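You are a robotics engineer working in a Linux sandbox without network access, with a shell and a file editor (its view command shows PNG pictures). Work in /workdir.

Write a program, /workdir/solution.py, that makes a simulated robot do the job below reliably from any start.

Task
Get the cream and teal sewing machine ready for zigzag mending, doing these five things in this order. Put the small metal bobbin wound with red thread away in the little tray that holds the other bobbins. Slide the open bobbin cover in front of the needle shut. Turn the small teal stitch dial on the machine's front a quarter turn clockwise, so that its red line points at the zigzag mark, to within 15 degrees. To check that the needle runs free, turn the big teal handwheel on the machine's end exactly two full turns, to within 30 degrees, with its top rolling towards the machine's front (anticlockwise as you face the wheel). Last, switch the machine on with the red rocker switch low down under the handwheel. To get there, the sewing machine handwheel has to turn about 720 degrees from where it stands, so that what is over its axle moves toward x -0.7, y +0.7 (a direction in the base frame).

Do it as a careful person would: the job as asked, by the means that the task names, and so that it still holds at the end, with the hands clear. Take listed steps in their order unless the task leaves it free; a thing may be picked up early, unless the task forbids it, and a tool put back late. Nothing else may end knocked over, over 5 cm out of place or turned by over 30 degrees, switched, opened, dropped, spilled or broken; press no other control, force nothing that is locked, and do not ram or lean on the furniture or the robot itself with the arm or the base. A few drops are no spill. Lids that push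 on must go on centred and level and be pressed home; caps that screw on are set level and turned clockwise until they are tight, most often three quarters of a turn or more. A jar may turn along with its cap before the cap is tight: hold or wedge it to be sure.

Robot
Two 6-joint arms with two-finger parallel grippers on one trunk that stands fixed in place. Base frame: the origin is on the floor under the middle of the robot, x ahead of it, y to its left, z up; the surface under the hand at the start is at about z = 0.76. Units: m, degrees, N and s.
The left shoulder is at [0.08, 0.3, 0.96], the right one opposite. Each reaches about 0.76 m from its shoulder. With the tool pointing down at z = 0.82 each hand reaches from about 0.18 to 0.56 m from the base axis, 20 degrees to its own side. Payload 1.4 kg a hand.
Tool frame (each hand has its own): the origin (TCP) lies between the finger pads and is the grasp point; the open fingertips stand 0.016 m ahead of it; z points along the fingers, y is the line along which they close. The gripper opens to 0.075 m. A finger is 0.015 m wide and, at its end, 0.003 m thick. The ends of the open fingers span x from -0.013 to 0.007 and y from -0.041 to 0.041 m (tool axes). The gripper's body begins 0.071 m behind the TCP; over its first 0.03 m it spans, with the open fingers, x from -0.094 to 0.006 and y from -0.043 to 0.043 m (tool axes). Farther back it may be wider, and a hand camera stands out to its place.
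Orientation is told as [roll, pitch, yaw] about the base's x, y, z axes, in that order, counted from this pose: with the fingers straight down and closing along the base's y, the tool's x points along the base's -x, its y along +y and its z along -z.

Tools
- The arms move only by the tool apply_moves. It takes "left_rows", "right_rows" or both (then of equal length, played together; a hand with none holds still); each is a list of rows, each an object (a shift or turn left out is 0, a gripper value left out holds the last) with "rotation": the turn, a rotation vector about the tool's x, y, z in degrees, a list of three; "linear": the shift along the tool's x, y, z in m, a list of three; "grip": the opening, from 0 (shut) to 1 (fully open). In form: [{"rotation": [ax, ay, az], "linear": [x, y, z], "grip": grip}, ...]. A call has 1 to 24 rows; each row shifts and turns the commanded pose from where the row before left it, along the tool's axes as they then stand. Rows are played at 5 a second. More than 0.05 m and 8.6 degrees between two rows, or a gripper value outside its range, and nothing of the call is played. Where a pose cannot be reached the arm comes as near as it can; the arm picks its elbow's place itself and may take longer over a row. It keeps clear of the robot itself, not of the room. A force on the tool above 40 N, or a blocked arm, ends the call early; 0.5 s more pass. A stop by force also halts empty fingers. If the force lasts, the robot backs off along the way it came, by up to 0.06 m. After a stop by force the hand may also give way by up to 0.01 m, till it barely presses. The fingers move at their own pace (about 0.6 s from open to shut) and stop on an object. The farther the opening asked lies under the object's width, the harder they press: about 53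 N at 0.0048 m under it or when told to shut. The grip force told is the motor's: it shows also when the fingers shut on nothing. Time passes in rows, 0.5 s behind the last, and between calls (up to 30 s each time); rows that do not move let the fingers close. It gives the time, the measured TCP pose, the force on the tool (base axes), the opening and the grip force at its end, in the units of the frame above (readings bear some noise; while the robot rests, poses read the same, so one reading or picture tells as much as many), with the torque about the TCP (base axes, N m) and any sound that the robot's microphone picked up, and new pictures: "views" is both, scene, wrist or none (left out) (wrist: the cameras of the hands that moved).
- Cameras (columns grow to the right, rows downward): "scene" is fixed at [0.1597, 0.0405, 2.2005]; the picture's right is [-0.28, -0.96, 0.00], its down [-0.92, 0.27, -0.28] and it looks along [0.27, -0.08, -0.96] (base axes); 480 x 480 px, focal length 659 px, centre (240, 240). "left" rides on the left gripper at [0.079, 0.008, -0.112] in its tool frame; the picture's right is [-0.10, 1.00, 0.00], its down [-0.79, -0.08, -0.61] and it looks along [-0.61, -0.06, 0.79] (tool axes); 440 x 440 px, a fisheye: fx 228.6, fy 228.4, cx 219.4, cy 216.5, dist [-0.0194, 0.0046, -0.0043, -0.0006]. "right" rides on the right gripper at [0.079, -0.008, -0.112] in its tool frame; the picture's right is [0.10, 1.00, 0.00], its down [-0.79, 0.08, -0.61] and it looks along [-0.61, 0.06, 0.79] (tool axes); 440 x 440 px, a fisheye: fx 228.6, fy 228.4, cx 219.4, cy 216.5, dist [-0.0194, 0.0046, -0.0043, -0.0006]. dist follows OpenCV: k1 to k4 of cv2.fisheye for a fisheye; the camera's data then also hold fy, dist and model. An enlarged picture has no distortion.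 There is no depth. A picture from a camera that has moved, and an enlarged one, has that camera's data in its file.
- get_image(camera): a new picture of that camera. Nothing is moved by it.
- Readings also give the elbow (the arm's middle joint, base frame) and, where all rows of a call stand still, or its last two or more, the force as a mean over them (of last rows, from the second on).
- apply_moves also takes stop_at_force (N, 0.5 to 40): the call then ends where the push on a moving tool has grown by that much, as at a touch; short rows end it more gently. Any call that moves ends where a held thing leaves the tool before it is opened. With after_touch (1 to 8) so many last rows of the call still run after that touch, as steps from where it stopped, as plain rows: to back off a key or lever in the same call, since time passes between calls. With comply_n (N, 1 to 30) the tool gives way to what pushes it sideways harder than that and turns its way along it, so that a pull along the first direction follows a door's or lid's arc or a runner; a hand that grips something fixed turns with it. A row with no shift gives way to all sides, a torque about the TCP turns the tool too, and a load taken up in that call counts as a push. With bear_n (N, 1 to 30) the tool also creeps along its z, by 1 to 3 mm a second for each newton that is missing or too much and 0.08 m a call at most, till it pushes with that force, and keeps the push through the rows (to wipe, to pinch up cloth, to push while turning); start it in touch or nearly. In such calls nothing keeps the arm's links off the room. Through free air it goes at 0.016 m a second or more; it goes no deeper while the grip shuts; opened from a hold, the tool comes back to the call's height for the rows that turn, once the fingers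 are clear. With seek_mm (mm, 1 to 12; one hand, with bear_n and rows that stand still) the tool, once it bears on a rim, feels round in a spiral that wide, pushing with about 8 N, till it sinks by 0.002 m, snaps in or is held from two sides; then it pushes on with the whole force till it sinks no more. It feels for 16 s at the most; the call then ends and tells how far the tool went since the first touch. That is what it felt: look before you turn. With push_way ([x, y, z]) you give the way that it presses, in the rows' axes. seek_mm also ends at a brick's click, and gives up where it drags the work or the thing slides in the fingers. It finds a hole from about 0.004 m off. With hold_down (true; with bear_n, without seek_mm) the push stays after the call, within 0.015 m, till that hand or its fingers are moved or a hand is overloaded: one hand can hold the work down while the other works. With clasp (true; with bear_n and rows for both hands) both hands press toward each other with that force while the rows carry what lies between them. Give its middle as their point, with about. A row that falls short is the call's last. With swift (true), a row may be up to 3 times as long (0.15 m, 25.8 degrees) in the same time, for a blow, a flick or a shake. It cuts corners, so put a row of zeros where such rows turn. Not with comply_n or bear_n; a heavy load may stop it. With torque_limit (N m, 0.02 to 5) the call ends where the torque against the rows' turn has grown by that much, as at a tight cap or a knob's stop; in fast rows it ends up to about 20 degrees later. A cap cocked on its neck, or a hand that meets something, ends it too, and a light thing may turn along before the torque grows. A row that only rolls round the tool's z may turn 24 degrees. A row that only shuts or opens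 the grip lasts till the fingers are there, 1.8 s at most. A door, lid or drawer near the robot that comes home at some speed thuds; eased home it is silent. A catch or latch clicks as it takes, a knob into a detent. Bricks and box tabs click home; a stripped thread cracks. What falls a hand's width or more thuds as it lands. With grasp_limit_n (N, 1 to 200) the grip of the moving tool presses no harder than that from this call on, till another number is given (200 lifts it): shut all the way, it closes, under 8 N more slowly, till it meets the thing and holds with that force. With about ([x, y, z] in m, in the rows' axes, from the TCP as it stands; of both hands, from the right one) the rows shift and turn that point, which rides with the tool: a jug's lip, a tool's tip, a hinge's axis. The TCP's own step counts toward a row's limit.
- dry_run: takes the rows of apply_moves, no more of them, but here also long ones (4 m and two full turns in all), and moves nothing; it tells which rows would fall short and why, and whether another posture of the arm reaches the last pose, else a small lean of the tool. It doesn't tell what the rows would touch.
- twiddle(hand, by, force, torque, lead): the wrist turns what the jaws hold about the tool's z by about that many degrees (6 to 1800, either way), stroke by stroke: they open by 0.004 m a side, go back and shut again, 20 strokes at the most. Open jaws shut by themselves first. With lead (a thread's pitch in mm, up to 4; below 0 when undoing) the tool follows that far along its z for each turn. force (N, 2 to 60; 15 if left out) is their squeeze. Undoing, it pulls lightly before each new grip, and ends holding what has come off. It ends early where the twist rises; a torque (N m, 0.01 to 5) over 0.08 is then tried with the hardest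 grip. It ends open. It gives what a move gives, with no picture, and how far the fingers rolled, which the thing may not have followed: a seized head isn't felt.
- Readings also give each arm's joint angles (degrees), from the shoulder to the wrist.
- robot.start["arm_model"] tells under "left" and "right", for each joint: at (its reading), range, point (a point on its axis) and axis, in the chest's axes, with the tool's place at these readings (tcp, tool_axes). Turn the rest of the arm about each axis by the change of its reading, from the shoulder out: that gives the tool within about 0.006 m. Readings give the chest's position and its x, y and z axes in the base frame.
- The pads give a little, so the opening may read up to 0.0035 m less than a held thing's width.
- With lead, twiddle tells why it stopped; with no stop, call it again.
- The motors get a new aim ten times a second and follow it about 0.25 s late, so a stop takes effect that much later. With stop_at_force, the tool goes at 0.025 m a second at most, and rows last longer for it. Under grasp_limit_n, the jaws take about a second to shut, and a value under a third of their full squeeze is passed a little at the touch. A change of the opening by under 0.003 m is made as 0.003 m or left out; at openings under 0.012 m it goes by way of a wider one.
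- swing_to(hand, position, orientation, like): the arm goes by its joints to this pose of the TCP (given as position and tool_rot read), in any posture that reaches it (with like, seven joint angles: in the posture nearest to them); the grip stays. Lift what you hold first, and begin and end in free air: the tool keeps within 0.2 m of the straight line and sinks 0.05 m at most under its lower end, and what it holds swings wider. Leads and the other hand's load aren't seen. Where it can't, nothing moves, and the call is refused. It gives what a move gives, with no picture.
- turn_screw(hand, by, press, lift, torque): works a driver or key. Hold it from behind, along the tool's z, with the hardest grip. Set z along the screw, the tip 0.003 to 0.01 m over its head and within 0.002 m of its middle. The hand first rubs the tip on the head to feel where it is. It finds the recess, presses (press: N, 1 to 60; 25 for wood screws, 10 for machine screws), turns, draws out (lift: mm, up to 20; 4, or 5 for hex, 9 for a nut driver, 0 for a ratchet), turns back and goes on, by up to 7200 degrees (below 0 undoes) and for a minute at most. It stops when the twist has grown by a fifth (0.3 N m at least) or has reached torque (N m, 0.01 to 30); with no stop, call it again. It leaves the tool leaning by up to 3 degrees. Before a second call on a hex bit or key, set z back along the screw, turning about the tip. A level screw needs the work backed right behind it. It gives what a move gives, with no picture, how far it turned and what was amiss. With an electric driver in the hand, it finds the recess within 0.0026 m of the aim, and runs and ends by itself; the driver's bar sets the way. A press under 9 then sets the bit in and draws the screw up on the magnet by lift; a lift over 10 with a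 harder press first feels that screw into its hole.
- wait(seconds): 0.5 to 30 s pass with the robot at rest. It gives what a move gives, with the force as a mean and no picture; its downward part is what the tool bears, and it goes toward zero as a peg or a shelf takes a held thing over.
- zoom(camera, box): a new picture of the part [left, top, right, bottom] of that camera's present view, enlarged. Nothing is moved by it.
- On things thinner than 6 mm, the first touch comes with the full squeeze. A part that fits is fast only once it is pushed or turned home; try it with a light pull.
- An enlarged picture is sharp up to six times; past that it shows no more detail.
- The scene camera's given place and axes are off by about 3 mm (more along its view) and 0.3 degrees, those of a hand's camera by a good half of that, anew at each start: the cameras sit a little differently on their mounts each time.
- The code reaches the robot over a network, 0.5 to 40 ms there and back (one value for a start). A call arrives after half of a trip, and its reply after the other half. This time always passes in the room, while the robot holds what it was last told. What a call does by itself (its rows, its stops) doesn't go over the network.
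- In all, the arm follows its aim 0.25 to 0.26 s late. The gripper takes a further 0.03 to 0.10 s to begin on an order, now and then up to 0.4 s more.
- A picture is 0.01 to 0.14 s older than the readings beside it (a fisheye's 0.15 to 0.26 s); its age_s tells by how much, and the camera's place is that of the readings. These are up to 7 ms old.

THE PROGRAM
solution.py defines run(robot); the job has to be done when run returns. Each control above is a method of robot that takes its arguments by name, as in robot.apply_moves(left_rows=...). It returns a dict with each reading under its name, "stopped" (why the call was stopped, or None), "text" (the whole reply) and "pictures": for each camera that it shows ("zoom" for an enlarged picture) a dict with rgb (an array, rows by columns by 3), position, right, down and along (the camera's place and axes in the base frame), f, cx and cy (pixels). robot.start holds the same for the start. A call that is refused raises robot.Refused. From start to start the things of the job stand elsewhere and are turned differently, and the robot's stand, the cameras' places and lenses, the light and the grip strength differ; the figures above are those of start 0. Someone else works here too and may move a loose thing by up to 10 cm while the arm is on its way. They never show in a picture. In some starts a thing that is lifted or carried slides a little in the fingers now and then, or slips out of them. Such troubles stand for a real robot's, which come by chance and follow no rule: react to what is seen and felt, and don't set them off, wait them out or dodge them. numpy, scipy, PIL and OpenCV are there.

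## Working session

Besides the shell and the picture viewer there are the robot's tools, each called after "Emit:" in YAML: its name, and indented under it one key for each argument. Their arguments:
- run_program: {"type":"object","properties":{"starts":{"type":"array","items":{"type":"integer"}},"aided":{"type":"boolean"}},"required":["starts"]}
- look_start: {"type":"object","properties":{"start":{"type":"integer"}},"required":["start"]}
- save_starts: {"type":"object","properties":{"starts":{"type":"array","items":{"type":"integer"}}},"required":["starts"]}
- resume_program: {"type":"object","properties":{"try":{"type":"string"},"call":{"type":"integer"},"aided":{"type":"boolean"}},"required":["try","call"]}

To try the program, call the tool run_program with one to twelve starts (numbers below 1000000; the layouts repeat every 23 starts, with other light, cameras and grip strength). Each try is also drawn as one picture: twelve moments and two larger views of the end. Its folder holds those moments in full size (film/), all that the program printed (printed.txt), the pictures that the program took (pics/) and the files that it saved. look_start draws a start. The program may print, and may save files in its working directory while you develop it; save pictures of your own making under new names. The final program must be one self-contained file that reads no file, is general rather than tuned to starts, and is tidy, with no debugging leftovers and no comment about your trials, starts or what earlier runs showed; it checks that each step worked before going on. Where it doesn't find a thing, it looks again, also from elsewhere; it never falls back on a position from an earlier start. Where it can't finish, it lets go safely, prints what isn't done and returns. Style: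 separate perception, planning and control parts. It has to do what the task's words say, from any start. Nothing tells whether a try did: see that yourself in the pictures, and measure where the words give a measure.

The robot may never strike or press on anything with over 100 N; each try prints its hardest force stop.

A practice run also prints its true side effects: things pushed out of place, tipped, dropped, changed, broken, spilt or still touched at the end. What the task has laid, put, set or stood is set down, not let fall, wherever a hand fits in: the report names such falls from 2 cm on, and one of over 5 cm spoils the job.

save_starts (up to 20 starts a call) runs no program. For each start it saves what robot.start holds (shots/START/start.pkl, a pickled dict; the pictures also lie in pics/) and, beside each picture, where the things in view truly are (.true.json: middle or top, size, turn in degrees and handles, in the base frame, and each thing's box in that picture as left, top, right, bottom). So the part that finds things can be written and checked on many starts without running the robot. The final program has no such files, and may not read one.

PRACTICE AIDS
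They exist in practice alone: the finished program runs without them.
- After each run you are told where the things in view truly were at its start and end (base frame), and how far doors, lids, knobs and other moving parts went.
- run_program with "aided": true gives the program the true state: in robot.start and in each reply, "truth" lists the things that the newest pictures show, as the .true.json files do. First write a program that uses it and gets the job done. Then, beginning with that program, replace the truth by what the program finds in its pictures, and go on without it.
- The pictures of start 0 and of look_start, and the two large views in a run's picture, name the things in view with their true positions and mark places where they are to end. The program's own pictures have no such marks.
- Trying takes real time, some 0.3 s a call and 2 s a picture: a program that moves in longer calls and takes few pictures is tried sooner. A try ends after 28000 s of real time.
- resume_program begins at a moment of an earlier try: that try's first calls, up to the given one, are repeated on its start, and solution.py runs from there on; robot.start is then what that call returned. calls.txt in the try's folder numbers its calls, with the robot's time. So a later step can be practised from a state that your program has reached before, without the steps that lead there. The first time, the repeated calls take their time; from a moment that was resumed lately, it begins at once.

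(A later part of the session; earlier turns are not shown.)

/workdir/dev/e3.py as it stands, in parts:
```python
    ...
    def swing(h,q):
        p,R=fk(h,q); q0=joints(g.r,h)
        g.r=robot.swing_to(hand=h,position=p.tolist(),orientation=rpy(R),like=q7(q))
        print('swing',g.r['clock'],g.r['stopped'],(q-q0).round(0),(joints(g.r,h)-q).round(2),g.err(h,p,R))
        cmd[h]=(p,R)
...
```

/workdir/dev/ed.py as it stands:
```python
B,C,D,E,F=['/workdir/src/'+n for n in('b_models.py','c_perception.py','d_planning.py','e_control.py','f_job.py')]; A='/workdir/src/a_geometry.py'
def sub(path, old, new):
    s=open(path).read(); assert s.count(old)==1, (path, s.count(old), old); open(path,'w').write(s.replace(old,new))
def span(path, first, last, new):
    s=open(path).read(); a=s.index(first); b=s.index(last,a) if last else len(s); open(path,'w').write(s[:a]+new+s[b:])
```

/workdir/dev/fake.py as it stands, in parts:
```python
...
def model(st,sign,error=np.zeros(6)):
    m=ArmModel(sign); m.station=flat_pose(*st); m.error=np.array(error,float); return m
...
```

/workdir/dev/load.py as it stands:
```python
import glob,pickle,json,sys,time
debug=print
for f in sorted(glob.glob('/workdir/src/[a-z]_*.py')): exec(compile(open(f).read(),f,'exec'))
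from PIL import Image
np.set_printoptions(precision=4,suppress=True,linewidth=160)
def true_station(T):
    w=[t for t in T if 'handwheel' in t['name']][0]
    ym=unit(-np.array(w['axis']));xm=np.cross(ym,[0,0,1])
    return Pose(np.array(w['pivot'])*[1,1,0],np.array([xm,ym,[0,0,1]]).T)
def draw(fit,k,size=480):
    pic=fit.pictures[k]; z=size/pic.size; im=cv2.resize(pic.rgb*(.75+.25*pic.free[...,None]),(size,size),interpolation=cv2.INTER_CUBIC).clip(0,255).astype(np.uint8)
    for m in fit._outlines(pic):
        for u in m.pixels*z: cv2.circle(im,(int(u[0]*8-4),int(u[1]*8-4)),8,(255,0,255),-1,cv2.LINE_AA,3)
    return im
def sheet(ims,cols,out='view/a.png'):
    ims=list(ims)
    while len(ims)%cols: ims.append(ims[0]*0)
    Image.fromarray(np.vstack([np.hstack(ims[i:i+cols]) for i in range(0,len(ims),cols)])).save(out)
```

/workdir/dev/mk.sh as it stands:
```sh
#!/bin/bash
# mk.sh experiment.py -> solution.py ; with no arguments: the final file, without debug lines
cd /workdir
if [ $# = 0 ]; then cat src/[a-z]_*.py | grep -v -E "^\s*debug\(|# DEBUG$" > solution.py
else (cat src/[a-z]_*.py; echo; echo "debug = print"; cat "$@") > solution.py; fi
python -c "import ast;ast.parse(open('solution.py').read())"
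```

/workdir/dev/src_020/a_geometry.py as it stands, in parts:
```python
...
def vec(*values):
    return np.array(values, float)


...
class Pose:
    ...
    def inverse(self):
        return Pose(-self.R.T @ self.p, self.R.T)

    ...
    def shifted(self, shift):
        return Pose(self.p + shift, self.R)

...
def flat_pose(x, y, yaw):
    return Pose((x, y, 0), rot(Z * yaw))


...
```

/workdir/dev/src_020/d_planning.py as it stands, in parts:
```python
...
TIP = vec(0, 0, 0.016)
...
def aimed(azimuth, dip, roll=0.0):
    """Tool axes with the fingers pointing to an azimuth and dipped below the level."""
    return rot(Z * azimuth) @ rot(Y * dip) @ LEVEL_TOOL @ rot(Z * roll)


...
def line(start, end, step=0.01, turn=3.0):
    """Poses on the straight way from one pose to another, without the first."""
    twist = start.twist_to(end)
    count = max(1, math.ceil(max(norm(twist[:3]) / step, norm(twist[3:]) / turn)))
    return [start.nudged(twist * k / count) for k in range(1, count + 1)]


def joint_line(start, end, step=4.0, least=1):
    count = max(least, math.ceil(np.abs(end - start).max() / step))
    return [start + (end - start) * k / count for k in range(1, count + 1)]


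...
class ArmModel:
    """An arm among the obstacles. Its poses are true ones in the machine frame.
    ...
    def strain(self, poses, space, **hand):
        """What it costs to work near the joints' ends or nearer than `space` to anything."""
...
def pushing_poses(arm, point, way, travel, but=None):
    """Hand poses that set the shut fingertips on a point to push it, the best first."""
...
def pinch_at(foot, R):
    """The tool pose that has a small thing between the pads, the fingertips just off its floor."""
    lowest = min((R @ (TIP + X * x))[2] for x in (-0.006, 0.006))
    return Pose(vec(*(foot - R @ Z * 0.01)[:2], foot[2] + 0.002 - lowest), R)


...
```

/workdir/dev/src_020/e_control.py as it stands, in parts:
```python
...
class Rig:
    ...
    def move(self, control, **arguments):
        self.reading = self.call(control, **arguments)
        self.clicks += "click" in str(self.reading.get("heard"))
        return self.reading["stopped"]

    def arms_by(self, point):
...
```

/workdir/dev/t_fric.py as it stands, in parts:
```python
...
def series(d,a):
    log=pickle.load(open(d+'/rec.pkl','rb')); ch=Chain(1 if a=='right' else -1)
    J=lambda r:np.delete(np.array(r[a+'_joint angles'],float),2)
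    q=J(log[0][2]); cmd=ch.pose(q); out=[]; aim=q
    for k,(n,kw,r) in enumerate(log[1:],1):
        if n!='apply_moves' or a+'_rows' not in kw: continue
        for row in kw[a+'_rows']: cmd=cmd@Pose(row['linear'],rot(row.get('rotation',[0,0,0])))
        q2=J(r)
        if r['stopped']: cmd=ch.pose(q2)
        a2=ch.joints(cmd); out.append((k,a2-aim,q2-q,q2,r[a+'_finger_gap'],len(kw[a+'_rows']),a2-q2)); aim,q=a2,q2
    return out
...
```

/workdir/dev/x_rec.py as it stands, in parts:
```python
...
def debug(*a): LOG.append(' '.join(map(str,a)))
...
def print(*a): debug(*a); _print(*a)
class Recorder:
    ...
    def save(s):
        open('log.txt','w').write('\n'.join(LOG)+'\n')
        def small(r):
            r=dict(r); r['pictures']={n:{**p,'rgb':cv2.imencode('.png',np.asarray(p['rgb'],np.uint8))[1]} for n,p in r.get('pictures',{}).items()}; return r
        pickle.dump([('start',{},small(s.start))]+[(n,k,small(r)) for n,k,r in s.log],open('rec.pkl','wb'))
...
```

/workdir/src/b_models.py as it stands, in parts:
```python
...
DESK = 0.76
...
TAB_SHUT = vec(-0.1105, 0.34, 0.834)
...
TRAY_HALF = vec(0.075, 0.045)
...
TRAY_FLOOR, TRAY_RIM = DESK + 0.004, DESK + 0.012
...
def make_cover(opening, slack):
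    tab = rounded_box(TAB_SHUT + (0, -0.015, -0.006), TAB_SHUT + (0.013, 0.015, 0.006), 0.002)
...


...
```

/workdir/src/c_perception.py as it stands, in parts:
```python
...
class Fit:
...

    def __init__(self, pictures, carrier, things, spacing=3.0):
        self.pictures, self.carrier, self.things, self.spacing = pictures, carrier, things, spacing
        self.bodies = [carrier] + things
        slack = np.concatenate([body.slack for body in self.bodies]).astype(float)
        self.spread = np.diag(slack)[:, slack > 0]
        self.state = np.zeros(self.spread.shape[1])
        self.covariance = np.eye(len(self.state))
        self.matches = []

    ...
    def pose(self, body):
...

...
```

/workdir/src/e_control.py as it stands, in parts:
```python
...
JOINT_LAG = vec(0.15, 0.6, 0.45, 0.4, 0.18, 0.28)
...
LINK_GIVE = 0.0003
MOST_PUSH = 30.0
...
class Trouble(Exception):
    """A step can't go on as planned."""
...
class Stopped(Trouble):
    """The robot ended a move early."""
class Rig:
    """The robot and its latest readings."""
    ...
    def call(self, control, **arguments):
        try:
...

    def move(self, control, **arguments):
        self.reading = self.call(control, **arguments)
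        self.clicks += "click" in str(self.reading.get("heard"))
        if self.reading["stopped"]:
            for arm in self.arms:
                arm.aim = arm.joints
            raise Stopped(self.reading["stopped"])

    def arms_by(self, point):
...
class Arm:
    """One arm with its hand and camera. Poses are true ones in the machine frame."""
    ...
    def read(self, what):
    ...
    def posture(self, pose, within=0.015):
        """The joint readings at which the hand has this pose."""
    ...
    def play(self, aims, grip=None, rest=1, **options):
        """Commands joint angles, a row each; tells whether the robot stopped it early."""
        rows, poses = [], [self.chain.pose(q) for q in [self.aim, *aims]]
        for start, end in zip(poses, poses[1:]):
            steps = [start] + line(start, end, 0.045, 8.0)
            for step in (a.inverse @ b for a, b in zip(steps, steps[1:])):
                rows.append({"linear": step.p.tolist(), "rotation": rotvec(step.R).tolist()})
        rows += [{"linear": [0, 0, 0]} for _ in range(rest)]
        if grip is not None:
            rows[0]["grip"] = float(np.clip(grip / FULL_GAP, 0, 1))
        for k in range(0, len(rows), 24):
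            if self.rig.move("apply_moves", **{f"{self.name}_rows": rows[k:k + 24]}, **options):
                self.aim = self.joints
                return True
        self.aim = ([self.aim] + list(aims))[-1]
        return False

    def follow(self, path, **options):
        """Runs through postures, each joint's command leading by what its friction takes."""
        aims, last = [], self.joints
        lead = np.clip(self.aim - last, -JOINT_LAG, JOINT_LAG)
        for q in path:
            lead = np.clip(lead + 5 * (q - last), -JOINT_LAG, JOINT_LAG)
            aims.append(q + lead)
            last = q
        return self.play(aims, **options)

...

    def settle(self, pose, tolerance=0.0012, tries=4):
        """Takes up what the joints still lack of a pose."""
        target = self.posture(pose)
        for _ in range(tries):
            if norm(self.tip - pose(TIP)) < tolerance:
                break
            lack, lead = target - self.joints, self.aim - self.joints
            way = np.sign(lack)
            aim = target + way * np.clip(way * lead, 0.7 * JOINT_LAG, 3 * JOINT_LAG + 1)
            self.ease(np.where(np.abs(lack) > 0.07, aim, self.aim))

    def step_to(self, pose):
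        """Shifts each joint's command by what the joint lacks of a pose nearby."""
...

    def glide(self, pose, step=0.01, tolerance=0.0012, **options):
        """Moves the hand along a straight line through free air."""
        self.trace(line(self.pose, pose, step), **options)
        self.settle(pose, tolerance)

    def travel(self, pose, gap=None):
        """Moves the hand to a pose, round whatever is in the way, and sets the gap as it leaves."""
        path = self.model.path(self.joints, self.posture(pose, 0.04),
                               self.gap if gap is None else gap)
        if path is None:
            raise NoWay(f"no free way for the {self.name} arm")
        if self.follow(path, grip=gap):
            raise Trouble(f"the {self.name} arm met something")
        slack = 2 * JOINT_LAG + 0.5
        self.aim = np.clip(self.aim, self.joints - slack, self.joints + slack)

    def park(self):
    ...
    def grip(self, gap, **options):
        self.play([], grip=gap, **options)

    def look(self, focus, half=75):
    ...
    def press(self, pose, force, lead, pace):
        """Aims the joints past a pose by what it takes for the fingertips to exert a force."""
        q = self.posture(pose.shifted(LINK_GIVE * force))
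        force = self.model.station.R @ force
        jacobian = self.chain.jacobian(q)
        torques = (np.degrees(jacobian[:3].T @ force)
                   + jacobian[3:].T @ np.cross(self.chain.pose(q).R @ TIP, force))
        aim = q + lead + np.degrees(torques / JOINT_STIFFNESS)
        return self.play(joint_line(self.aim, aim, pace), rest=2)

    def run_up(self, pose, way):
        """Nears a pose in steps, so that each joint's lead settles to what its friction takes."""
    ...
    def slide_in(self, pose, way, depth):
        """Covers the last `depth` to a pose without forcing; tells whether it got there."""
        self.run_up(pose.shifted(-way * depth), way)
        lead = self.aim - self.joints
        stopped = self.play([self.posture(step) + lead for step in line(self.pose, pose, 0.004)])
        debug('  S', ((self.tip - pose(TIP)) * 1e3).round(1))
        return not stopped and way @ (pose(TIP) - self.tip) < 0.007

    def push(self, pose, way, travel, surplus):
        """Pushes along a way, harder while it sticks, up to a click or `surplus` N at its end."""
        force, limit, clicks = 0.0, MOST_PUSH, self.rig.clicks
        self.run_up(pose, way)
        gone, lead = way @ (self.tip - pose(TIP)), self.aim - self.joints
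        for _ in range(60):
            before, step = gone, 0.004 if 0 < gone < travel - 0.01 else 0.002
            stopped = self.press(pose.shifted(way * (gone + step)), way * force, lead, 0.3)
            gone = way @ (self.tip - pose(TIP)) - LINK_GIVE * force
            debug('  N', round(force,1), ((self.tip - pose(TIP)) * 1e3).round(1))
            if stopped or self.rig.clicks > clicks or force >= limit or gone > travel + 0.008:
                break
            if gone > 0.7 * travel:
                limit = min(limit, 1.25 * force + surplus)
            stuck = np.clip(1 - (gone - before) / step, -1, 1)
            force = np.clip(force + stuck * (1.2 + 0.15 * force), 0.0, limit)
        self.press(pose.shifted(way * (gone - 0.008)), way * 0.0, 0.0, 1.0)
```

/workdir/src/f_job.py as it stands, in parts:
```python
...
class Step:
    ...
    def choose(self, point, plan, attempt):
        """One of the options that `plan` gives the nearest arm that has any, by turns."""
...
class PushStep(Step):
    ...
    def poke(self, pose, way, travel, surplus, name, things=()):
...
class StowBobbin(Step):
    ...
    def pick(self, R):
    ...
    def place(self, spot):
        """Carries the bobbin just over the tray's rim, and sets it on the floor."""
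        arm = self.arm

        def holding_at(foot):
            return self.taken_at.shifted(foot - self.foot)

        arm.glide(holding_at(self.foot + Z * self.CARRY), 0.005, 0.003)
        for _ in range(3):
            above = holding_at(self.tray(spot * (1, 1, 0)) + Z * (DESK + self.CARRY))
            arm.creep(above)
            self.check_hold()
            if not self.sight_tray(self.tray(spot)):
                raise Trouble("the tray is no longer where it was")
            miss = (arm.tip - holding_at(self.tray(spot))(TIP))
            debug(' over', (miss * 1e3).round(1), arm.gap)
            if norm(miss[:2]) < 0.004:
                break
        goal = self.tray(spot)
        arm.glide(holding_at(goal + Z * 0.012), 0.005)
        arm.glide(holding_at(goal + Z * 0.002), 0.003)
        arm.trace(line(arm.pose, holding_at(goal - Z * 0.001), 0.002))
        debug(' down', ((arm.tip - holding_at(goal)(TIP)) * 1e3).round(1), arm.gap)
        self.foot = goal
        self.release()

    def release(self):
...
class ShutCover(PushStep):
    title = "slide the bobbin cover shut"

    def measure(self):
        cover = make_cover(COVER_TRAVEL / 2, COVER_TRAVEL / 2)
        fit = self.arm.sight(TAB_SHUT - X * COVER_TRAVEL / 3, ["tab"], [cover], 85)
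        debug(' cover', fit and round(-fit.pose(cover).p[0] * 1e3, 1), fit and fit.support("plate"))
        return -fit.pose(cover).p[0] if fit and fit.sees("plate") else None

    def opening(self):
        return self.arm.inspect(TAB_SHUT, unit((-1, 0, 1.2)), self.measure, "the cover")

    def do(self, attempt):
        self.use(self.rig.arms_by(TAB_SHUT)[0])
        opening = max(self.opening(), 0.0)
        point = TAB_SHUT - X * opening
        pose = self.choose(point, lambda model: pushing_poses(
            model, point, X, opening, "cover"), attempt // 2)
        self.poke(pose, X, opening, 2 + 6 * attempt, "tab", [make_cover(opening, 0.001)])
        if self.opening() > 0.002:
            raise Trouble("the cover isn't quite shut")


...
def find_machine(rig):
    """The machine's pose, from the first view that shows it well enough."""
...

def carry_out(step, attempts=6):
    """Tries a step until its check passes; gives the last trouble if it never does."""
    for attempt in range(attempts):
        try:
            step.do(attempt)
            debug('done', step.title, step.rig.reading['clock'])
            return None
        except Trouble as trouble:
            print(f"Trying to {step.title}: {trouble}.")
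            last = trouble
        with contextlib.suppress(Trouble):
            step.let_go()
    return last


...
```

```bash
cd /workdir && python - <<'E'
exec(open('dev/ed.py').read())
sub(E,'''        if self.reading["stopped"]:
            for arm in self.arms:
                arm.aim = arm.joints
            raise Stopped(self.reading["stopped"])
''','''        return self.reading["stopped"]
''')
sub(E,'''"""Commands joint angles, a row each; tells whether the robot stopped it early."""''','''"""Commands joint angles, a row each."""''')
sub(E,'''            if self.rig.move("apply_moves", **{f"{self.name}_rows": rows[k:k + 24]}, **options):
                self.aim = self.joints
                return True
        self.aim = ([self.aim] + list(aims))[-1]
        return False
''','''            reason = self.rig.move("apply_moves", **{f"{self.name}_rows": rows[k:k + 24]}, **options)
            if reason:
                self.aim = self.joints
                raise Stopped(reason)
        self.aim = [self.aim, *aims][-1]
'''.replace('''            reason = self.rig.move("apply_moves", **{f"{self.name}_rows": rows[k:k + 24]}, **options)
''','''            options[f"{self.name}_rows"] = rows[k:k + 24]
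            reason = self.rig.move("apply_moves", **options)
'''))
span(E,"    def follow(self, path, **options):","    def settle(",'''    def follow(self, path, grip=None):
        """Runs through postures, each joint's command leading by what its friction takes."""
        aims, last = [], self.joints
        lead = np.clip(self.aim - last, -JOINT_LAG, JOINT_LAG)
        for q in path:
            lead = np.clip(lead + 5 * (q - last), -JOINT_LAG, JOINT_LAG)
            aims.append(q + lead)
            last = q
        self.play(aims, grip)

    def trace(self, poses):
        self.follow([self.posture(pose) for pose in poses])

    def ease(self, aim):
        """Changes the command slowly enough for the arm not to swing."""
        self.play(joint_line(self.aim, aim, 0.8, least=3))

''')
sub(E,"    def glide(self, pose, step=0.01, tolerance=0.0012, **options):","    def glide(self, pose, step=0.01, tolerance=0.0012):")
sub(E,"self.trace(line(self.pose, pose, step), **options)","self.trace(line(self.pose, pose, step))")
sub(E,'''        if self.follow(path, grip=gap):
            raise Trouble(f"the {self.name} arm met something")
''','''        self.follow(path, gap)
''')
sub(E,'''        self.play([], grip=gap, **options)
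''','''        with contextlib.suppress(Stopped):
            self.play([], gap, **options)
''')
sub(E,"        return self.play(joint_line(self.aim, aim, pace), rest=2)","        self.play(joint_line(self.aim, aim, pace), rest=2)")
sub(E,"        stopped = self.play([self.posture(step)","        self.play([self.posture(step)")
sub(E,"        return not stopped and way @","        return way @")
span(E,"    def push(self,",None,'''    def push(self, pose, way, travel, surplus):
        """Pushes along a way, harder while it sticks, up to a click or `surplus` N at its end."""
        force, limit, clicks = 0.0, MOST_PUSH, self.rig.clicks
        self.run_up(pose, way)
        gone, lead = way @ (self.tip - pose(TIP)), self.aim - self.joints
        for _ in range(60):
            before, step = gone, 0.004 if 0 < gone < travel - 0.01 else 0.002
            self.press(pose.shifted(way * (gone + step)), way * force, lead, 0.3)
            gone = way @ (self.tip - pose(TIP)) - LINK_GIVE * force
            debug('  N', round(force,1), ((self.tip - pose(TIP)) * 1e3).round(1))
            if self.rig.clicks > clicks or force >= limit or gone > travel + 0.008:
                break
            if gone > 0.7 * travel:
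                limit = min(limit, 1.25 * force + surplus)
            stuck = np.clip(1 - (gone - before) / step, -1, 1)
            force = np.clip(force + stuck * (1.2 + 0.15 * force), 0.0, limit)
        self.press(pose.shifted(way * (gone - 0.008)), way * 0.0, 0.0, 1.0)
''')
sub(F,'''        debug(' down', ((arm.tip - holding_at(goal)(TIP)) * 1e3).round(1), arm.gap)
''','''        debug(' down', ((arm.tip - holding_at(goal)(TIP)) * 1e3).round(1), arm.gap)
        if arm.pose.p[2] > holding_at(goal).p[2] + 0.007:
            raise Trouble("the bobbin doesn't get down to the tray's floor")
''')
sub(F,"def carry_out(step, attempts=6):","def carry_out(step, attempts=8):")
E
sed -n '/^class PushStep/,/^class StowBobbin/p' src/f_job.py; sed -n '/^class ShutCover/,/^class TurnKnob/p' src/f_job.py | tail -14
```

```text
class PushStep(Step):
    """A step that pushes a part of the machine with the shut fingertips."""

    def __init__(self, rig):
        super().__init__(rig)
        self.way_out = None

    def poke(self, pose, way, travel, surplus, name, things=()):
        arm, point = self.arm, pose(TIP)
        stand_off, start = push_approach(pose, way)
        arm.travel(stand_off, 0)
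        self.way_out = stand_off
        arm.line_up(stand_off, point, [name], things)
        arm.glide(start, tolerance=0.006)
        arm.line_up(start, point, [name], things)
        arm.push(pose, way, travel, surplus)
        arm.trace(line(arm.pose, start))
        self.let_go()

    def let_go(self):
        if self.way_out:
            self.arm.trace(line(self.arm.pose, self.way_out))
            self.way_out = None


class StowBobbin(Step):
        return self.arm.inspect(TAB_SHUT, unit((-1, 0, 1.2)), self.measure, "the cover")

    def do(self, attempt):
        self.use(self.rig.arms_by(TAB_SHUT)[0])
        opening = max(self.opening(), 0.0)
        point = TAB_SHUT - X * opening
        pose = self.choose(point, lambda model: pushing_poses(
            model, point, X, opening, "cover"), attempt // 2)
        self.poke(pose, X, opening, 2 + 6 * attempt, "tab", [make_cover(opening, 0.001)])
        if self.opening() > 0.002:
            raise Trouble("the cover isn't quite shut")


class TurnKnob(Step):
```

```bash
cd /workdir && python - <<'E'
exec(open('dev/ed.py').read())
span(F,"        opening = max(self.opening(), 0.0)","class TurnKnob",'''        opening = self.opening()
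        if opening < self.SHUT:
            return
        point = TAB_SHUT - X * opening
        pose = self.choose(point, lambda model: pushing_poses(
            model, point, X, opening, "cover"), attempt // 2)
        self.poke(pose, X, opening, 2 + 6 * attempt, "tab", [make_cover(opening, 0.001)])
        if self.opening() > self.SHUT:
            raise Trouble("the cover isn't quite shut")


''')
sub(F,'''    title = "slide the bobbin cover shut"
''','''    title = "slide the bobbin cover shut"
    SHUT = 0.002
''')
E
cat > dev/x6.py <<'E'

def run(robot):
    rig=Rig(robot); station=find_machine(rig)
    for arm in rig.arms: arm.model.station=station
    s=StowBobbin(rig); pick=s.pick; n=[0]
    def mypick(R):
        pick(R); n[0]+=1
    s.pick=mypick
    creep=Arm.creep
    def mycreep(self,pose):
        if n[0]<=2 and self.gap>.005:
            for stage in line(self.pose,pose,0.004):
                self.step_to(stage)
                foot=s.foot+self.pose.p-s.taken_at.p
                if np.max(np.abs(s.tray.inverse(foot)[:2])-TRAY_HALF)<(0.005 if n[0]==1 else 0.02): break
            self.grip(0.04); self.grip(0)
        creep(self,pose)
    Arm.creep=mycreep
    print(carry_out(s))
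    for arm in rig.arms: arm.park()
E
dev/mk.sh dev/x6.py dev/x_rec.py
```

```text
(no output)
```

Emit:
run_program:
  starts: [72,84,46]

```text
start 72: the program ran to its end; ended at 580 s after 434 calls; force stops 0; side effects: none; picture: runs/021_start72/film.png
truly, at the start (base frame, m): bobbin middle [0.694, 0.218, 0.766], turned -83.0 degrees; bobbin tray top [0.735, 0.283, 0.763], turned 135.0 degrees; sewing machine bobbin cover middle [0.801, 0.175, 0.837], slid to 0.042 (shut 0.0, open 0.042); sewing machine stitch dial middle [0.634, -0.059, 0.96], turned to 0.0 degrees (shut 0.0, open 180.0); sewing machine handwheel middle [0.642, -0.164, 1.0], turned to -0.0 degrees (shut 0.0, open 360.0); sewing machine power switch middle [0.633, -0.145, 0.805], turned to -7.0 degrees (shut -7.0, open 7.0); pin cushion middle [0.42, -0.219, 0.78]; folded top middle [0.578, -0.34, 0.836], turned -129.0 degrees; folded shirt middle [0.573, -0.343, 0.813], turned -128.0 degrees; folded jeans middle [0.573, -0.338, 0.78], turned -130.0 degrees; thread spool middle [0.348, -0.093, 0.786], turned 135.0 degrees; thread spool middle [0.397, -0.072, 0.786], turned 135.0 degrees; thread spool middle [0.419, -0.023, 0.786], turned 135.0 degrees; bobbin middle [0.685, 0.305, 0.77], turned 45.0 degrees; bobbin middle [0.713, 0.333, 0.77], turned 45.0 degrees; sewing desk right top drawer middle [0.484, -0.102, 0.623], slid to 0.0 (shut 0.0, open 0.343)
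truly, at the end (base frame, m): bobbin middle [0.669, 0.224, 0.77], turned -35.0 degrees; bobbin tray top [0.719, 0.27, 0.763], turned 132.0 degrees; sewing machine bobbin cover middle [0.801, 0.175, 0.837], slid to 0.042 (shut 0.0, open 0.042); sewing machine stitch dial middle [0.634, -0.059, 0.96], turned to 0.0 degrees (shut 0.0, open 180.0); sewing machine handwheel middle [0.642, -0.164, 1.0], turned to -0.0 degrees (shut 0.0, open 360.0); sewing machine power switch middle [0.633, -0.145, 0.805], turned to -7.0 degrees (shut -7.0, open 7.0); pin cushion middle [0.42, -0.219, 0.78]; folded top middle [0.578, -0.34, 0.836], turned -129.0 degrees; folded shirt middle [0.573, -0.343, 0.813], turned -128.0 degrees; folded jeans middle [0.573, -0.338, 0.78], turned -130.0 degrees; thread spool middle [0.348, -0.093, 0.786], turned 135.0 degrees; thread spool middle [0.397, -0.072, 0.786], turned 135.0 degrees
truly, parts that move: sewing machine bobbin cover slides from 0 (shut) to 42 (open) mm: 42 at the start, 42 to 42 on the way, 42 at the end; sewing machine stitch dial turns from 0 (shut) to 180 (open) degrees: 0 at the start, 0 to 0 on the way, 0 at the end; sewing machine handwheel turns from 0 (shut) to 360 (open) degrees: -0 at the start, -0 to -0 on the way, -0 at the end; sewing machine power switch turns from -7 (shut) to 7 (open) degrees: -7 at the start, -7 to -7 on the way, -7 at the end; sewing desk right top drawer slides from 0 (shut) to 343 (open) mm: 0 at the start, 0 to 0 on the way, 0 at the end; sewing machine speed slider slides from 0 (shut) to 50 (open) mm: 0 at the start, 0 to 0 on the way, 0 at the end; sewing machine start button slides from 0 (shut) to 2 (open) mm: -0 at the start, -0 to -0 on the way, -0 at the end; sewing machine needle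 bar slides from 0 (shut) to 11 (open) mm: 0 at the start, 0 to 0 on the way, 0 at the end
Trying to put the red bobbin in the tray: the bobbin isn't between the fingers.
Trying to put the red bobbin in the tray: the left arm doesn't reach that far.
Trying to put the red bobbin in the tray: can't line up with the bobbin.
Trying to put the red bobbin in the tray: can't line up with the bobbin.
Trying to put the red bobbin in the tray: can't line up with the bobbin.
Trying to put the red bobbin in the tray: can't line up with the bobbin.
Trying to put the red bobbin in the tray: the bobbin isn't between the fingers.
Trying to put the red bobbin in the tray: the bobbin isn't between the fingers.
the bobbin isn't between the fingers

start 84: the program ran to its end; ended at 580 s after 406 calls; force stops 0; side effects: bobbin tray was pushed out of place; bobbin was pushed out of place; picture: runs/021_start84/film.png
truly, at the start (base frame, m): bobbin middle [0.676, 0.192, 0.766], turned 83.0 degrees; bobbin tray top [0.735, 0.283, 0.763], turned 135.0 degrees; sewing machine bobbin cover middle [0.801, 0.175, 0.837], slid to 0.042 (shut 0.0, open 0.042); sewing machine stitch dial middle [0.634, -0.059, 0.96], turned to 0.0 degrees (shut 0.0, open 180.0); sewing machine handwheel middle [0.642, -0.164, 1.0], turned to -0.0 degrees (shut 0.0, open 360.0); sewing machine power switch middle [0.633, -0.145, 0.805], turned to -7.0 degrees (shut -7.0, open 7.0); pin cushion middle [0.42, -0.219, 0.78]; folded top middle [0.578, -0.34, 0.836], turned -129.0 degrees; folded shirt middle [0.573, -0.343, 0.813], turned -128.0 degrees; folded jeans middle [0.573, -0.338, 0.78], turned -130.0 degrees; thread spool middle [0.348, -0.093, 0.786], turned 135.0 degrees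; thread spool middle [0.397, -0.072, 0.786], turned 135.0 degrees; thread spool middle [0.419, -0.023, 0.786], turned 135.0 degrees; bobbin middle [0.685, 0.305, 0.77], turned 45.0 degrees; bobbin middle [0.713, 0.333, 0.77], turned 45.0 degrees; sewing desk right top drawer middle [0.484, -0.102, 0.623], slid to 0.0 (shut 0.0, open 0.343)
truly, at the end (base frame, m): 
truly, parts that move: sewing machine bobbin cover slides from 0 (shut) to 42 (open) mm: 42 at the start, 42 to 42 on the way, 42 at the end; sewing machine stitch dial turns from 0 (shut) to 180 (open) degrees: 0 at the start, 0 to 0 on the way, 0 at the end; sewing machine handwheel turns from 0 (shut) to 360 (open) degrees: -0 at the start, -0 to -0 on the way, -0 at the end; sewing machine power switch turns from -7 (shut) to 7 (open) degrees: -7 at the start, -7 to -7 on the way, -7 at the end; sewing desk right top drawer slides from 0 (shut) to 343 (open) mm: 0 at the start, 0 to 0 on the way, 0 at the end; sewing machine speed slider slides from 0 (shut) to 50 (open) mm: 0 at the start, 0 to 0 on the way, 0 at the end; sewing machine start button slides from 0 (shut) to 2 (open) mm: -0 at the start, -0 to -0 on the way, -0 at the end; sewing machine needle bar slides from 0 (shut) to 11 (open) mm: 0 at the start, 0 to 0 on the way, 0 at the end
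Trying to put the red bobbin in the tray: the bobbin isn't between the fingers.
Trying to put the red bobbin in the tray: the bobbin isn't between the fingers.
Trying to put the red bobbin in the tray: the bobbin isn't between the fingers.
Trying to put the red bobbin in the tray: the bobbin isn't between the fingers.
Trying to put the red bobbin in the tray: the bobbin isn't between the fingers.
Trying to put the red bobbin in the tray: the tray is no longer where it was.
Trying to put the red bobbin in the tray: can't line up with the bobbin.
Trying to put the red bobbin in the tray: the tray is no longer where it was.
the tray is no longer where it was

start 46: the program ran to its end; ended at 250 s after 175 calls; force stops 0; side effects: none; picture: runs/021_start46/film.png
truly, at the start (base frame, m): bobbin middle [0.569, 0.117, 0.766], turned 166.0 degrees; bobbin tray top [0.665, 0.212, 0.763], turned 135.0 degrees; sewing machine bobbin cover middle [0.73, 0.104, 0.837], slid to 0.042 (shut 0.0, open 0.042); sewing machine stitch dial middle [0.563, -0.129, 0.96], turned to 0.0 degrees (shut 0.0, open 180.0); sewing machine handwheel middle [0.572, -0.234, 1.0], turned to -0.0 degrees (shut 0.0, open 360.0); sewing machine power switch middle [0.563, -0.215, 0.805], turned to -7.0 degrees (shut -7.0, open 7.0); pin cushion middle [0.349, -0.29, 0.78]; folded top middle [0.507, -0.411, 0.836], turned -129.0 degrees; folded shirt middle [0.502, -0.414, 0.813], turned -128.0 degrees; folded jeans middle [0.502, -0.409, 0.78], turned -130.0 degrees; thread spool middle [0.327, -0.143, 0.786], turned 135.0 degrees; thread spool middle [0.277, -0.164, 0.786], turned 135.0 degrees; thread spool middle [0.348, -0.093, 0.786], turned 135.0 degrees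; bobbin middle [0.614, 0.234, 0.77], turned 45.0 degrees; bobbin middle [0.643, 0.262, 0.77], turned 45.0 degrees; sewing desk right top drawer middle [0.413, -0.173, 0.623], slid to 0.0 (shut 0.0, open 0.343)
truly, at the end (base frame, m): bobbin middle [0.642, 0.218, 0.77], turned 126.0 degrees; bobbin tray top [0.665, 0.212, 0.763], turned 135.0 degrees; sewing machine bobbin cover middle [0.73, 0.104, 0.837], slid to 0.042 (shut 0.0, open 0.042); sewing machine stitch dial middle [0.563, -0.129, 0.96], turned to 0.0 degrees (shut 0.0, open 180.0); sewing machine handwheel middle [0.572, -0.234, 1.0], turned to -0.0 degrees (shut 0.0, open 360.0); sewing machine power switch middle [0.563, -0.215, 0.805], turned to -7.0 degrees (shut -7.0, open 7.0); pin cushion middle [0.349, -0.29, 0.78]; folded top middle [0.507, -0.411, 0.836], turned -129.0 degrees; folded shirt middle [0.502, -0.414, 0.813], turned -128.0 degrees; folded jeans middle [0.502, -0.409, 0.78], turned -130.0 degrees; thread spool middle [0.277, -0.164, 0.786], turned 135.0 degrees; thread spool middle [0.327, -0.143, 0.786], turned 135.0 degrees; thread spool middle [0.348, -0.093, 0.786], turned 135.0 degrees; sewing machine plug middle [0.685, -0.43, 0.89], turned -135.0 degrees
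truly, parts that move: sewing machine bobbin cover slides from 0 (shut) to 42 (open) mm: 42 at the start, 42 to 42 on the way, 42 at the end; sewing machine stitch dial turns from 0 (shut) to 180 (open) degrees: 0 at the start, 0 to 0 on the way, 0 at the end; sewing machine handwheel turns from 0 (shut) to 360 (open) degrees: -0 at the start, -0 to -0 on the way, -0 at the end; sewing machine power switch turns from -7 (shut) to 7 (open) degrees: -7 at the start, -7 to -7 on the way, -7 at the end; sewing desk right top drawer slides from 0 (shut) to 343 (open) mm: 0 at the start, 0 to 0 on the way, 0 at the end; sewing machine speed slider slides from 0 (shut) to 50 (open) mm: 0 at the start, 0 to 0 on the way, 0 at the end; sewing machine start button slides from 0 (shut) to 2 (open) mm: -0 at the start, -0 to -0 on the way, -0 at the end; sewing machine needle bar slides from 0 (shut) to 11 (open) mm: 0 at the start, 0 to 0 on the way, 0 at the end
Trying to put the red bobbin in the tray: the bobbin isn't between the fingers.
Trying to put the red bobbin in the tray: the bobbin isn't between the fingers.
None
```

```bash
cd /workdir && for s in 72 84; do echo == $s; grep -v -E "  C |  V |spot" runs/021_start$s/log.txt | sed 's/Trying to put the red bobbin in the tray/TROUBLE/' | tr -s ' ' | cut -c1-90; done
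```

```text
== 72
 13 bobbin [-234. 298.3 761.6] [-12.2 12.7 -6.5] [-6.1 1. 3.8]
 27 bobbin [-233.6 295.6 761. ] [ 0.2 12.4 -10.8] [-4.6 -2.4 3.4]
 34 bobbin [-234.8 292.3 760.6] [ 0.2 12.4 -10.8] [-4.6 -2.4 3.4]
 45 gap 0.0187 [0.9 1.2 1.6]
 62 TROUBLE: the bobbin isn't between the fingers.
 69 bobbin [-239.7 329.4 763.2] [ -7.6 9.2 -11.9] [-5.3 -0.2 5.6]
 83 bobbin [-248.1 337.2 760.3] [ 0.1 9.5 -11.5] [-4.3 -2.6 4.1]
 91 bobbin [-240. 331.9 761.2] [ 2.6 8.9 -11. ] [-4.3 -2.8 3.8]
 104 bobbin [-235.7 342.3 760.7] [ 0. 8.9 -10.8] [-4.3 -2.7 4.1]
 112 bobbin [-235.8 361.2 759.5] [ -4.5 9. -11. ] [-4.4 -2.6 3.1]
 112 TROUBLE: the left arm doesn't reach that far.
 118 bobbin [-247.6 320.1 763. ] [-11. 12.9 -13.6] [-5.3 -1. 5.3]
 130 bobbin [-244.7 326.8 760.7] [ -0. 10.4 -10.7] [-5. -2.6 3.8]
 140 bobbin [-235.6 339.4 761.2] [ 0.3 8. -9.9] [-4.8 -2.4 3.7]
 148 bobbin [-247.1 325.3 760.5] [ -1.4 9.8 -10.9] [-4.6 -2.5 4.6]
 156 bobbin [-235.6 338.6 760.7] [ -0.4 8.9 -10.7] [-4.7 -2.4 3.9]
 158 TROUBLE: can't line up with the bobbin.
 165 bobbin [-249.6 319.5 763.8] [-11.2 13.6 -13. ] [-5.3 -0.9 5.2]
 178 bobbin [-246.5 326.2 760.8] [ -0.2 10.6 -12.2] [-5.2 -2.6 3.4]
 191 bobbin [-240.4 335.7 761.4] [ -1.8 9.5 -11.6] [-4.7 -2.2 4.1]
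 196 bobbin [-248.4 324.1 761.2] [ -0.2 8.2 -10.1] [-4.5 -2.3 3.9]
 202 bobbin [-239.9 336.3 761.3] [ -2.3 10.3 -11.5] [-4.8 -2.2 4.9]
 207 TROUBLE: can't line up with the bobbin.
 214 bobbin [-251.8 318.9 764.3] [-10.9 13. -14.1] [-5.4 -0.8 5.3]
 227 bobbin [-251.9 328.3 760.7] [ -0.7 7.2 -10.1] [-6.1 -1.7 3.4]
 235 bobbin [-251. 329.1 761.3] [ -0.9 7.2 -11. ] [-6.3 -1.6 3.1]
 247 bobbin [-235.1 329.8 761.3] [ -2.6 8.6 -10.5] [-6.1 -1.6 3.3]
 254 bobbin [-243.7 338.6 760.6] [ -4.6 10.4 -10.9] [-6.1 -1.5 3.3]
 259 bobbin [-240.6 327.4 759.5] [ -2.2 7.7 -11. ] [-6.2 -1.4 2.9]
 264 TROUBLE: can't line up with the bobbin.
 271 bobbin [-250.2 318.9 762.6] [-10.8 13.1 -13.8] [-5.4 -1. 5.1]
 282 bobbin [-250.8 329.8 760.1] [-0.6 7.4 -9.4] [-6.2 -1.5 3.3]
 290 bobbin [-251.2 329. 761.3] [ -1.6 7.6 -10.9] [-6.3 -1.5 3.2]
 303 bobbin [-240.5 339.9 761.6] [ -3.5 9.1 -11.1] [-6. -1.5 3.2]
 311 bobbin [-242.9 330.7 761.7] [ -5.1 9.3 -10.3] [-6.3 -1.3 3.3]
 319 bobbin [-244.7 337.9 760.9] [-5. 10. -9.4] [-6.3 -1.2 3.2]
 322 TROUBLE: can't line up with the bobbin.
 329 bobbin [-250.5 318.4 763.7] [-10.4 12.9 -13.6] [-5.5 -1. 5.1]
 342 bobbin [-245.6 323.8 758.7] [-4. 5.9 -7.4] [-7.1 0. 3.5]
 350 bobbin [-248.3 320.1 760.2] [ -7.2 6.1 -10.2] [-6.8 -1.1 3.8]
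 358 bobbin [-241.2 322.9 762.7] [-9.1 9.3 -9.6] [-6.8 -0.5 3.9]
 366 bobbin [-241.8 323.1 761.7] [-9.2 7.5 -9.4] [-6.7 -0.6 3.9]
 376 gap 0.0003 [4. 4.7 2.3]
 376 TROUBLE: the bobbin isn't between the fingers.
 382 bobbin [-259.8 255.6 760.7] [-10.6 13. -13.7] [-5.6 -0.9 5.1]
 392 bobbin [-256. 255.5 757.8] [-6.2 8.1 -6.2] [-7. 0.9 3.6]
 400 bobbin [-263.5 258.3 759.1] [-8.8 10.4 -8. ] [-7.1 0.7 3.4]
 408 bobbin [-263.6 257.7 759.7] [-9.7 9.2 -7.4] [-7.2 0.9 3.5]
 416 gap 0.0112 [-0.6 -0.4 -2.2]
 430 TROUBLE: the bobbin isn't between the fingers.
 433 the bobbin isn't between the fingers
== 84
 12 bobbin [-226.7 265. 759.6] [-4.8 6.2 -8.2] [-1.8 3.3 0.3]
 22 bobbin [-222.6 263.1 758.6] [ 3.3 3. -12. ] [-0.9 2.9 1.9]
 29 bobbin [-227.4 265.7 759.6] [ -3.5 6. -10.1] [-1.7 2.9 -0.1]
 33 gap 0.0196 [-0.5 -0.9 -0.5]
 56 TROUBLE: the bobbin isn't between the fingers.
 63 bobbin [-255.5 281.8 760.4] [-6.1 7.3 -6.4] [-1.8 3.6 -0.1]
 77 bobbin [-255.2 278.3 759.9] [ -1.5 3.1 -11.4] [-1.6 2.8 0.9]
 90 bobbin [-255.8 283.6 759.2] [ -3.5 6.9 -11.6] [-1.5 2.8 -0.3]
 95 bobbin [-256.4 281.9 759.6] [ -5.1 7.2 -10.1] [-1.7 2.9 0.1]
 102 gap 0.0199 [1.6 2.3 2. ]
 118 TROUBLE: the bobbin isn't between the fingers.
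 125 bobbin [-261.9 314. 759. ] [ -3. 8.4 -10.8] [-2.4 2.3 -0.6]
 136 bobbin [-264.2 311.3 758.7] [ -4.3 5.7 -12.8] [-1.2 1.7 0.9]
 145 bobbin [-264.7 313.4 759.1] [ -3.8 5.1 -12.3] [-1.3 2.5 0.4]
 156 gap 0.002 [3.1 0.6 0.3]
 156 TROUBLE: the bobbin isn't between the fingers.
 162 bobbin [-256.5 283.6 757.7] [ -1.4 0.8 -13.9] [-1.4 1.8 1.5]
 172 bobbin [-258.6 287.1 759.8] [-3.7 2.6 -8.5] [-1.8 2.7 0.1]
 181 bobbin [-258.4 287.7 759.1] [-3.8 3.7 -9.7] [-1.9 2.7 -0.1]
 192 gap 0.0 [5.4 6.8 9. ]
 192 TROUBLE: the bobbin isn't between the fingers.
 198 bobbin [-255.5 277.7 758.5] [-3.3 3.1 -8.5] [-2. 2.3 -0.1]
 207 bobbin [-256. 277.2 760. ] [-5. 5.4 -9.7] [-1.8 2.9 0.3]
 219 bobbin [-256. 277.4 759.8] [ -3.9 4.3 -10.2] [-1.6 2.8 0.2]
 227 bobbin [-257. 276.4 760.3] [ -3.2 3.7 -10.2] [-1.7 2.8 0. ]
 234 gap 0.0 [2.6 7.8 7. ]
 234 TROUBLE: the bobbin isn't between the fingers.
 240 bobbin [-255.8 266.4 758.7] [ -2.9 5.2 -10.1] [-2.2 2.1 -0.4]
 254 bobbin [-256.3 264.1 760.7] [-3.8 3.6 -9.5] [-1.7 2.9 0.3]
 265 bobbin [-256. 264.6 759.9] [ -4.8 4.4 -10.1] [-1.7 2.8 0.3]
 271 gap 0.0213 [-0.1 1.5 1.2]
 282 TROUBLE: the tray is no longer where it was.
 302 bobbin [-253.3 265.8 759.1] [-5.9 4.2 -6.7] [-1.5 2.9 0.5]
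 316 bobbin [-255.1 267.4 761. ] [-3.1 4.9 -9.1] [-1.7 3.1 -0.1]
 326 bobbin [-256.2 263.7 760.9] [-3.1 4.9 -9.1] [-1.7 3.1 -0.1]
 330 bobbin [-252.7 265. 760.8] [-3.1 4.9 -9.1] [-1.7 3.1 -0.1]
 338 bobbin [-255.4 263.3 761.3] [-3.8 4.4 -8.4] [-1.7 3. 0.4]
 340 TROUBLE: can't line up with the bobbin.
 347 bobbin [-253.8 266. 760.8] [-3.8 1.9 -7.9] [-1.3 2.8 0.3]
 361 bobbin [-254.7 267.5 760.8] [-2.8 5. -7.5] [-1.7 3. 0. ]
 369 bobbin [-253.6 267.9 762.1] [-2.8 5. -7.5] [-1.7 3. 0. ]
 380 gap 0.0213 [-0.1 1.2 1. ]
 390 TROUBLE: the tray is no longer where it was.
 405 the tray is no longer where it was
```

```bash
cd /workdir && cat > dev/t_pics.py <<'E'
"t_pics.py run:call[:k] ... : sheet of recorded pictures (the first picture at or after each call)"
import sys,pickle,cv2,numpy as np
from PIL import Image
ims=[];L={}
for a in sys.argv[2:]:
    d,c=a.split(':'); log=L.get(d) or L.setdefault(d,pickle.load(open('/workdir/runs/'+d+'/rec.pkl','rb'))); c=int(c)
    while not log[c][2]['pictures']: c+=1
    im=cv2.resize(cv2.imdecode(list(log[c][2]['pictures'].values())[0]['rgb'],1),(300,300),interpolation=cv2.INTER_AREA)
    cv2.putText(im,'%s %d'%(d[9:],c),(3,14),0,.5,(255,255,0),1); ims.append(im)
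n=int(sys.argv[1])
while len(ims)%n: ims.append(ims[0]*0)
Image.fromarray(np.vstack([np.hstack(ims[i:i+n]) for i in range(0,len(ims),n)])).save('/workdir/view/a.png')
E
python dev/t_pics.py 4 021_start72:{69,83,104,366} 021_start84:{125,145,181,226,264,281,301,325}
```

```text
(no output)
```

View /workdir/view/a.png

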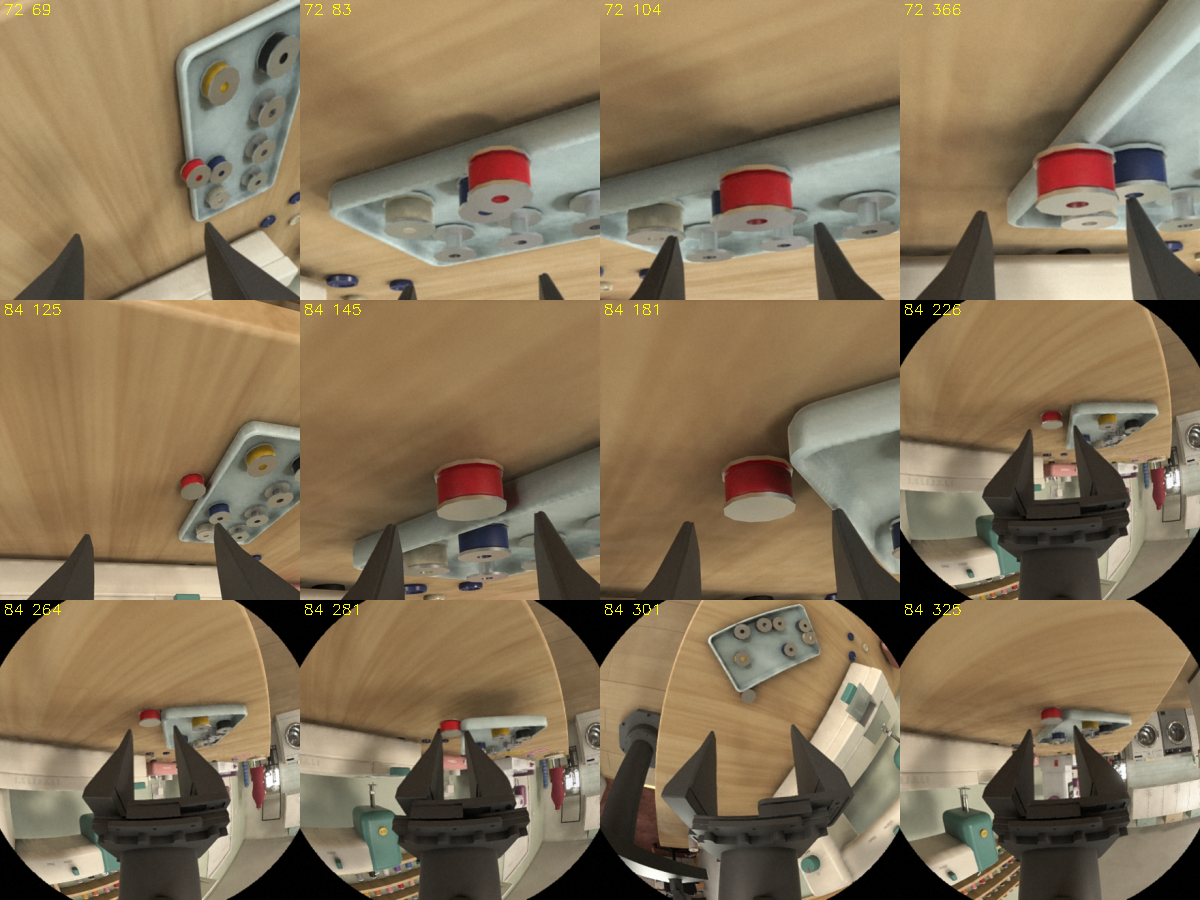

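```bash
cd /workdir && cat > /tmp/d.py <<'E'
exec(open('/workdir/dev/load.py').read())
tray=flat_pose(-.25,.371,0)
for st,err in(((0.651,-0.156,-45),(0,.008,-.011,-4,0,2)),((0.58,-0.226,-45),(0,)*6),((0.77,-0.05,0),(0,)*6),((0.67,-0.15,0),(0,)*6)):
    m=ArmModel(-1); m.station=flat_pose(*st); m.error=np.array(err,float)
    foot=vec(-.262,.3145,DESK); goal=tray(vec(-.017,-.013,TRAY_FLOOR)); print(st)
    for az in range(0,151,10):
        row=[]
        for dip in range(40,91,10):
            R=aimed(az,dip); stages=[pinch_at(p+Z*u,R) for p in(foot,goal) for u in(0,.06)]
            row.append(m.strain(stages,.025,gap=.034,tips=False,but='small things'))
        if np.isfinite(row).any(): print(' ',az,np.round(row))
E
python /tmp/d.py
```

```text
(0.651, -0.156, -45)
  0 [109.  inf  inf  inf  inf  inf]
  10 [59. inf inf inf inf inf]
  20 [57. 68. inf inf inf inf]
  30 [57. 16. inf inf inf inf]
  40 [57. 10. inf inf inf inf]
  50 [57. 10. inf inf inf inf]
  60 [57. 16. inf inf inf inf]
  70 [57. 59. inf inf inf inf]
  80 [59. inf inf inf inf inf]
  90 [94. inf inf inf inf inf]
(0.58, -0.226, -45)
  0 [57.  0. 57. inf inf inf]
  10 [57.  0. 14. inf inf inf]
  20 [57.  0.  7. inf inf inf]
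  30 [57.  0.  4. inf inf inf]
  40 [57.  0.  4. inf inf inf]
  50 [57.  0.  6. inf inf inf]
  60 [57.  0. 11. inf inf inf]
  70 [57.  0. 26. inf inf inf]
  80 [57.  1. inf inf inf inf]
  90 [57. 19. inf inf inf inf]
  100 [114.  inf  inf  inf  inf  inf]
(0.77, -0.05, 0)
  0 [57.  0.  0.  0.  0. 17.]
  10 [57.  0.  0.  0.  0. 12.]
  20 [57.  0.  0.  0.  0. 37.]
  30 [57.  0.  0.  0.  0. 47.]
  40 [57.  0.  0.  0.  0. 29.]
  50 [57.  0.  0.  0.  0.  7.]
  60 [57.  0.  0.  0.  0.  0.]
  70 [57.  0.  0.  0.  0.  0.]
  80 [57.  0.  0.  0.  0.  0.]
  90 [inf  8.  0.  0.  0.  0.]
  100 [inf inf 29.  6.  0.  0.]
  110 [inf inf inf inf 29. 10.]
(0.67, -0.15, 0)
  0 [57.  0.  0.  0.  0. 16.]
  10 [57.  0.  0.  0.  0. 12.]
  20 [57.  0.  0.  0.  0. 37.]
  30 [57.  0.  0.  0.  0. 47.]
  40 [57.  0.  0.  0.  0. 29.]
  50 [57.  0.  0.  0.  0.  7.]
  60 [57.  0.  0.  0.  0.  0.]
  70 [inf  4.  0.  0.  0.  0.]
  80 [inf inf 18.  1.  0.  0.]
  90 [inf inf inf inf 12.  1.]
```

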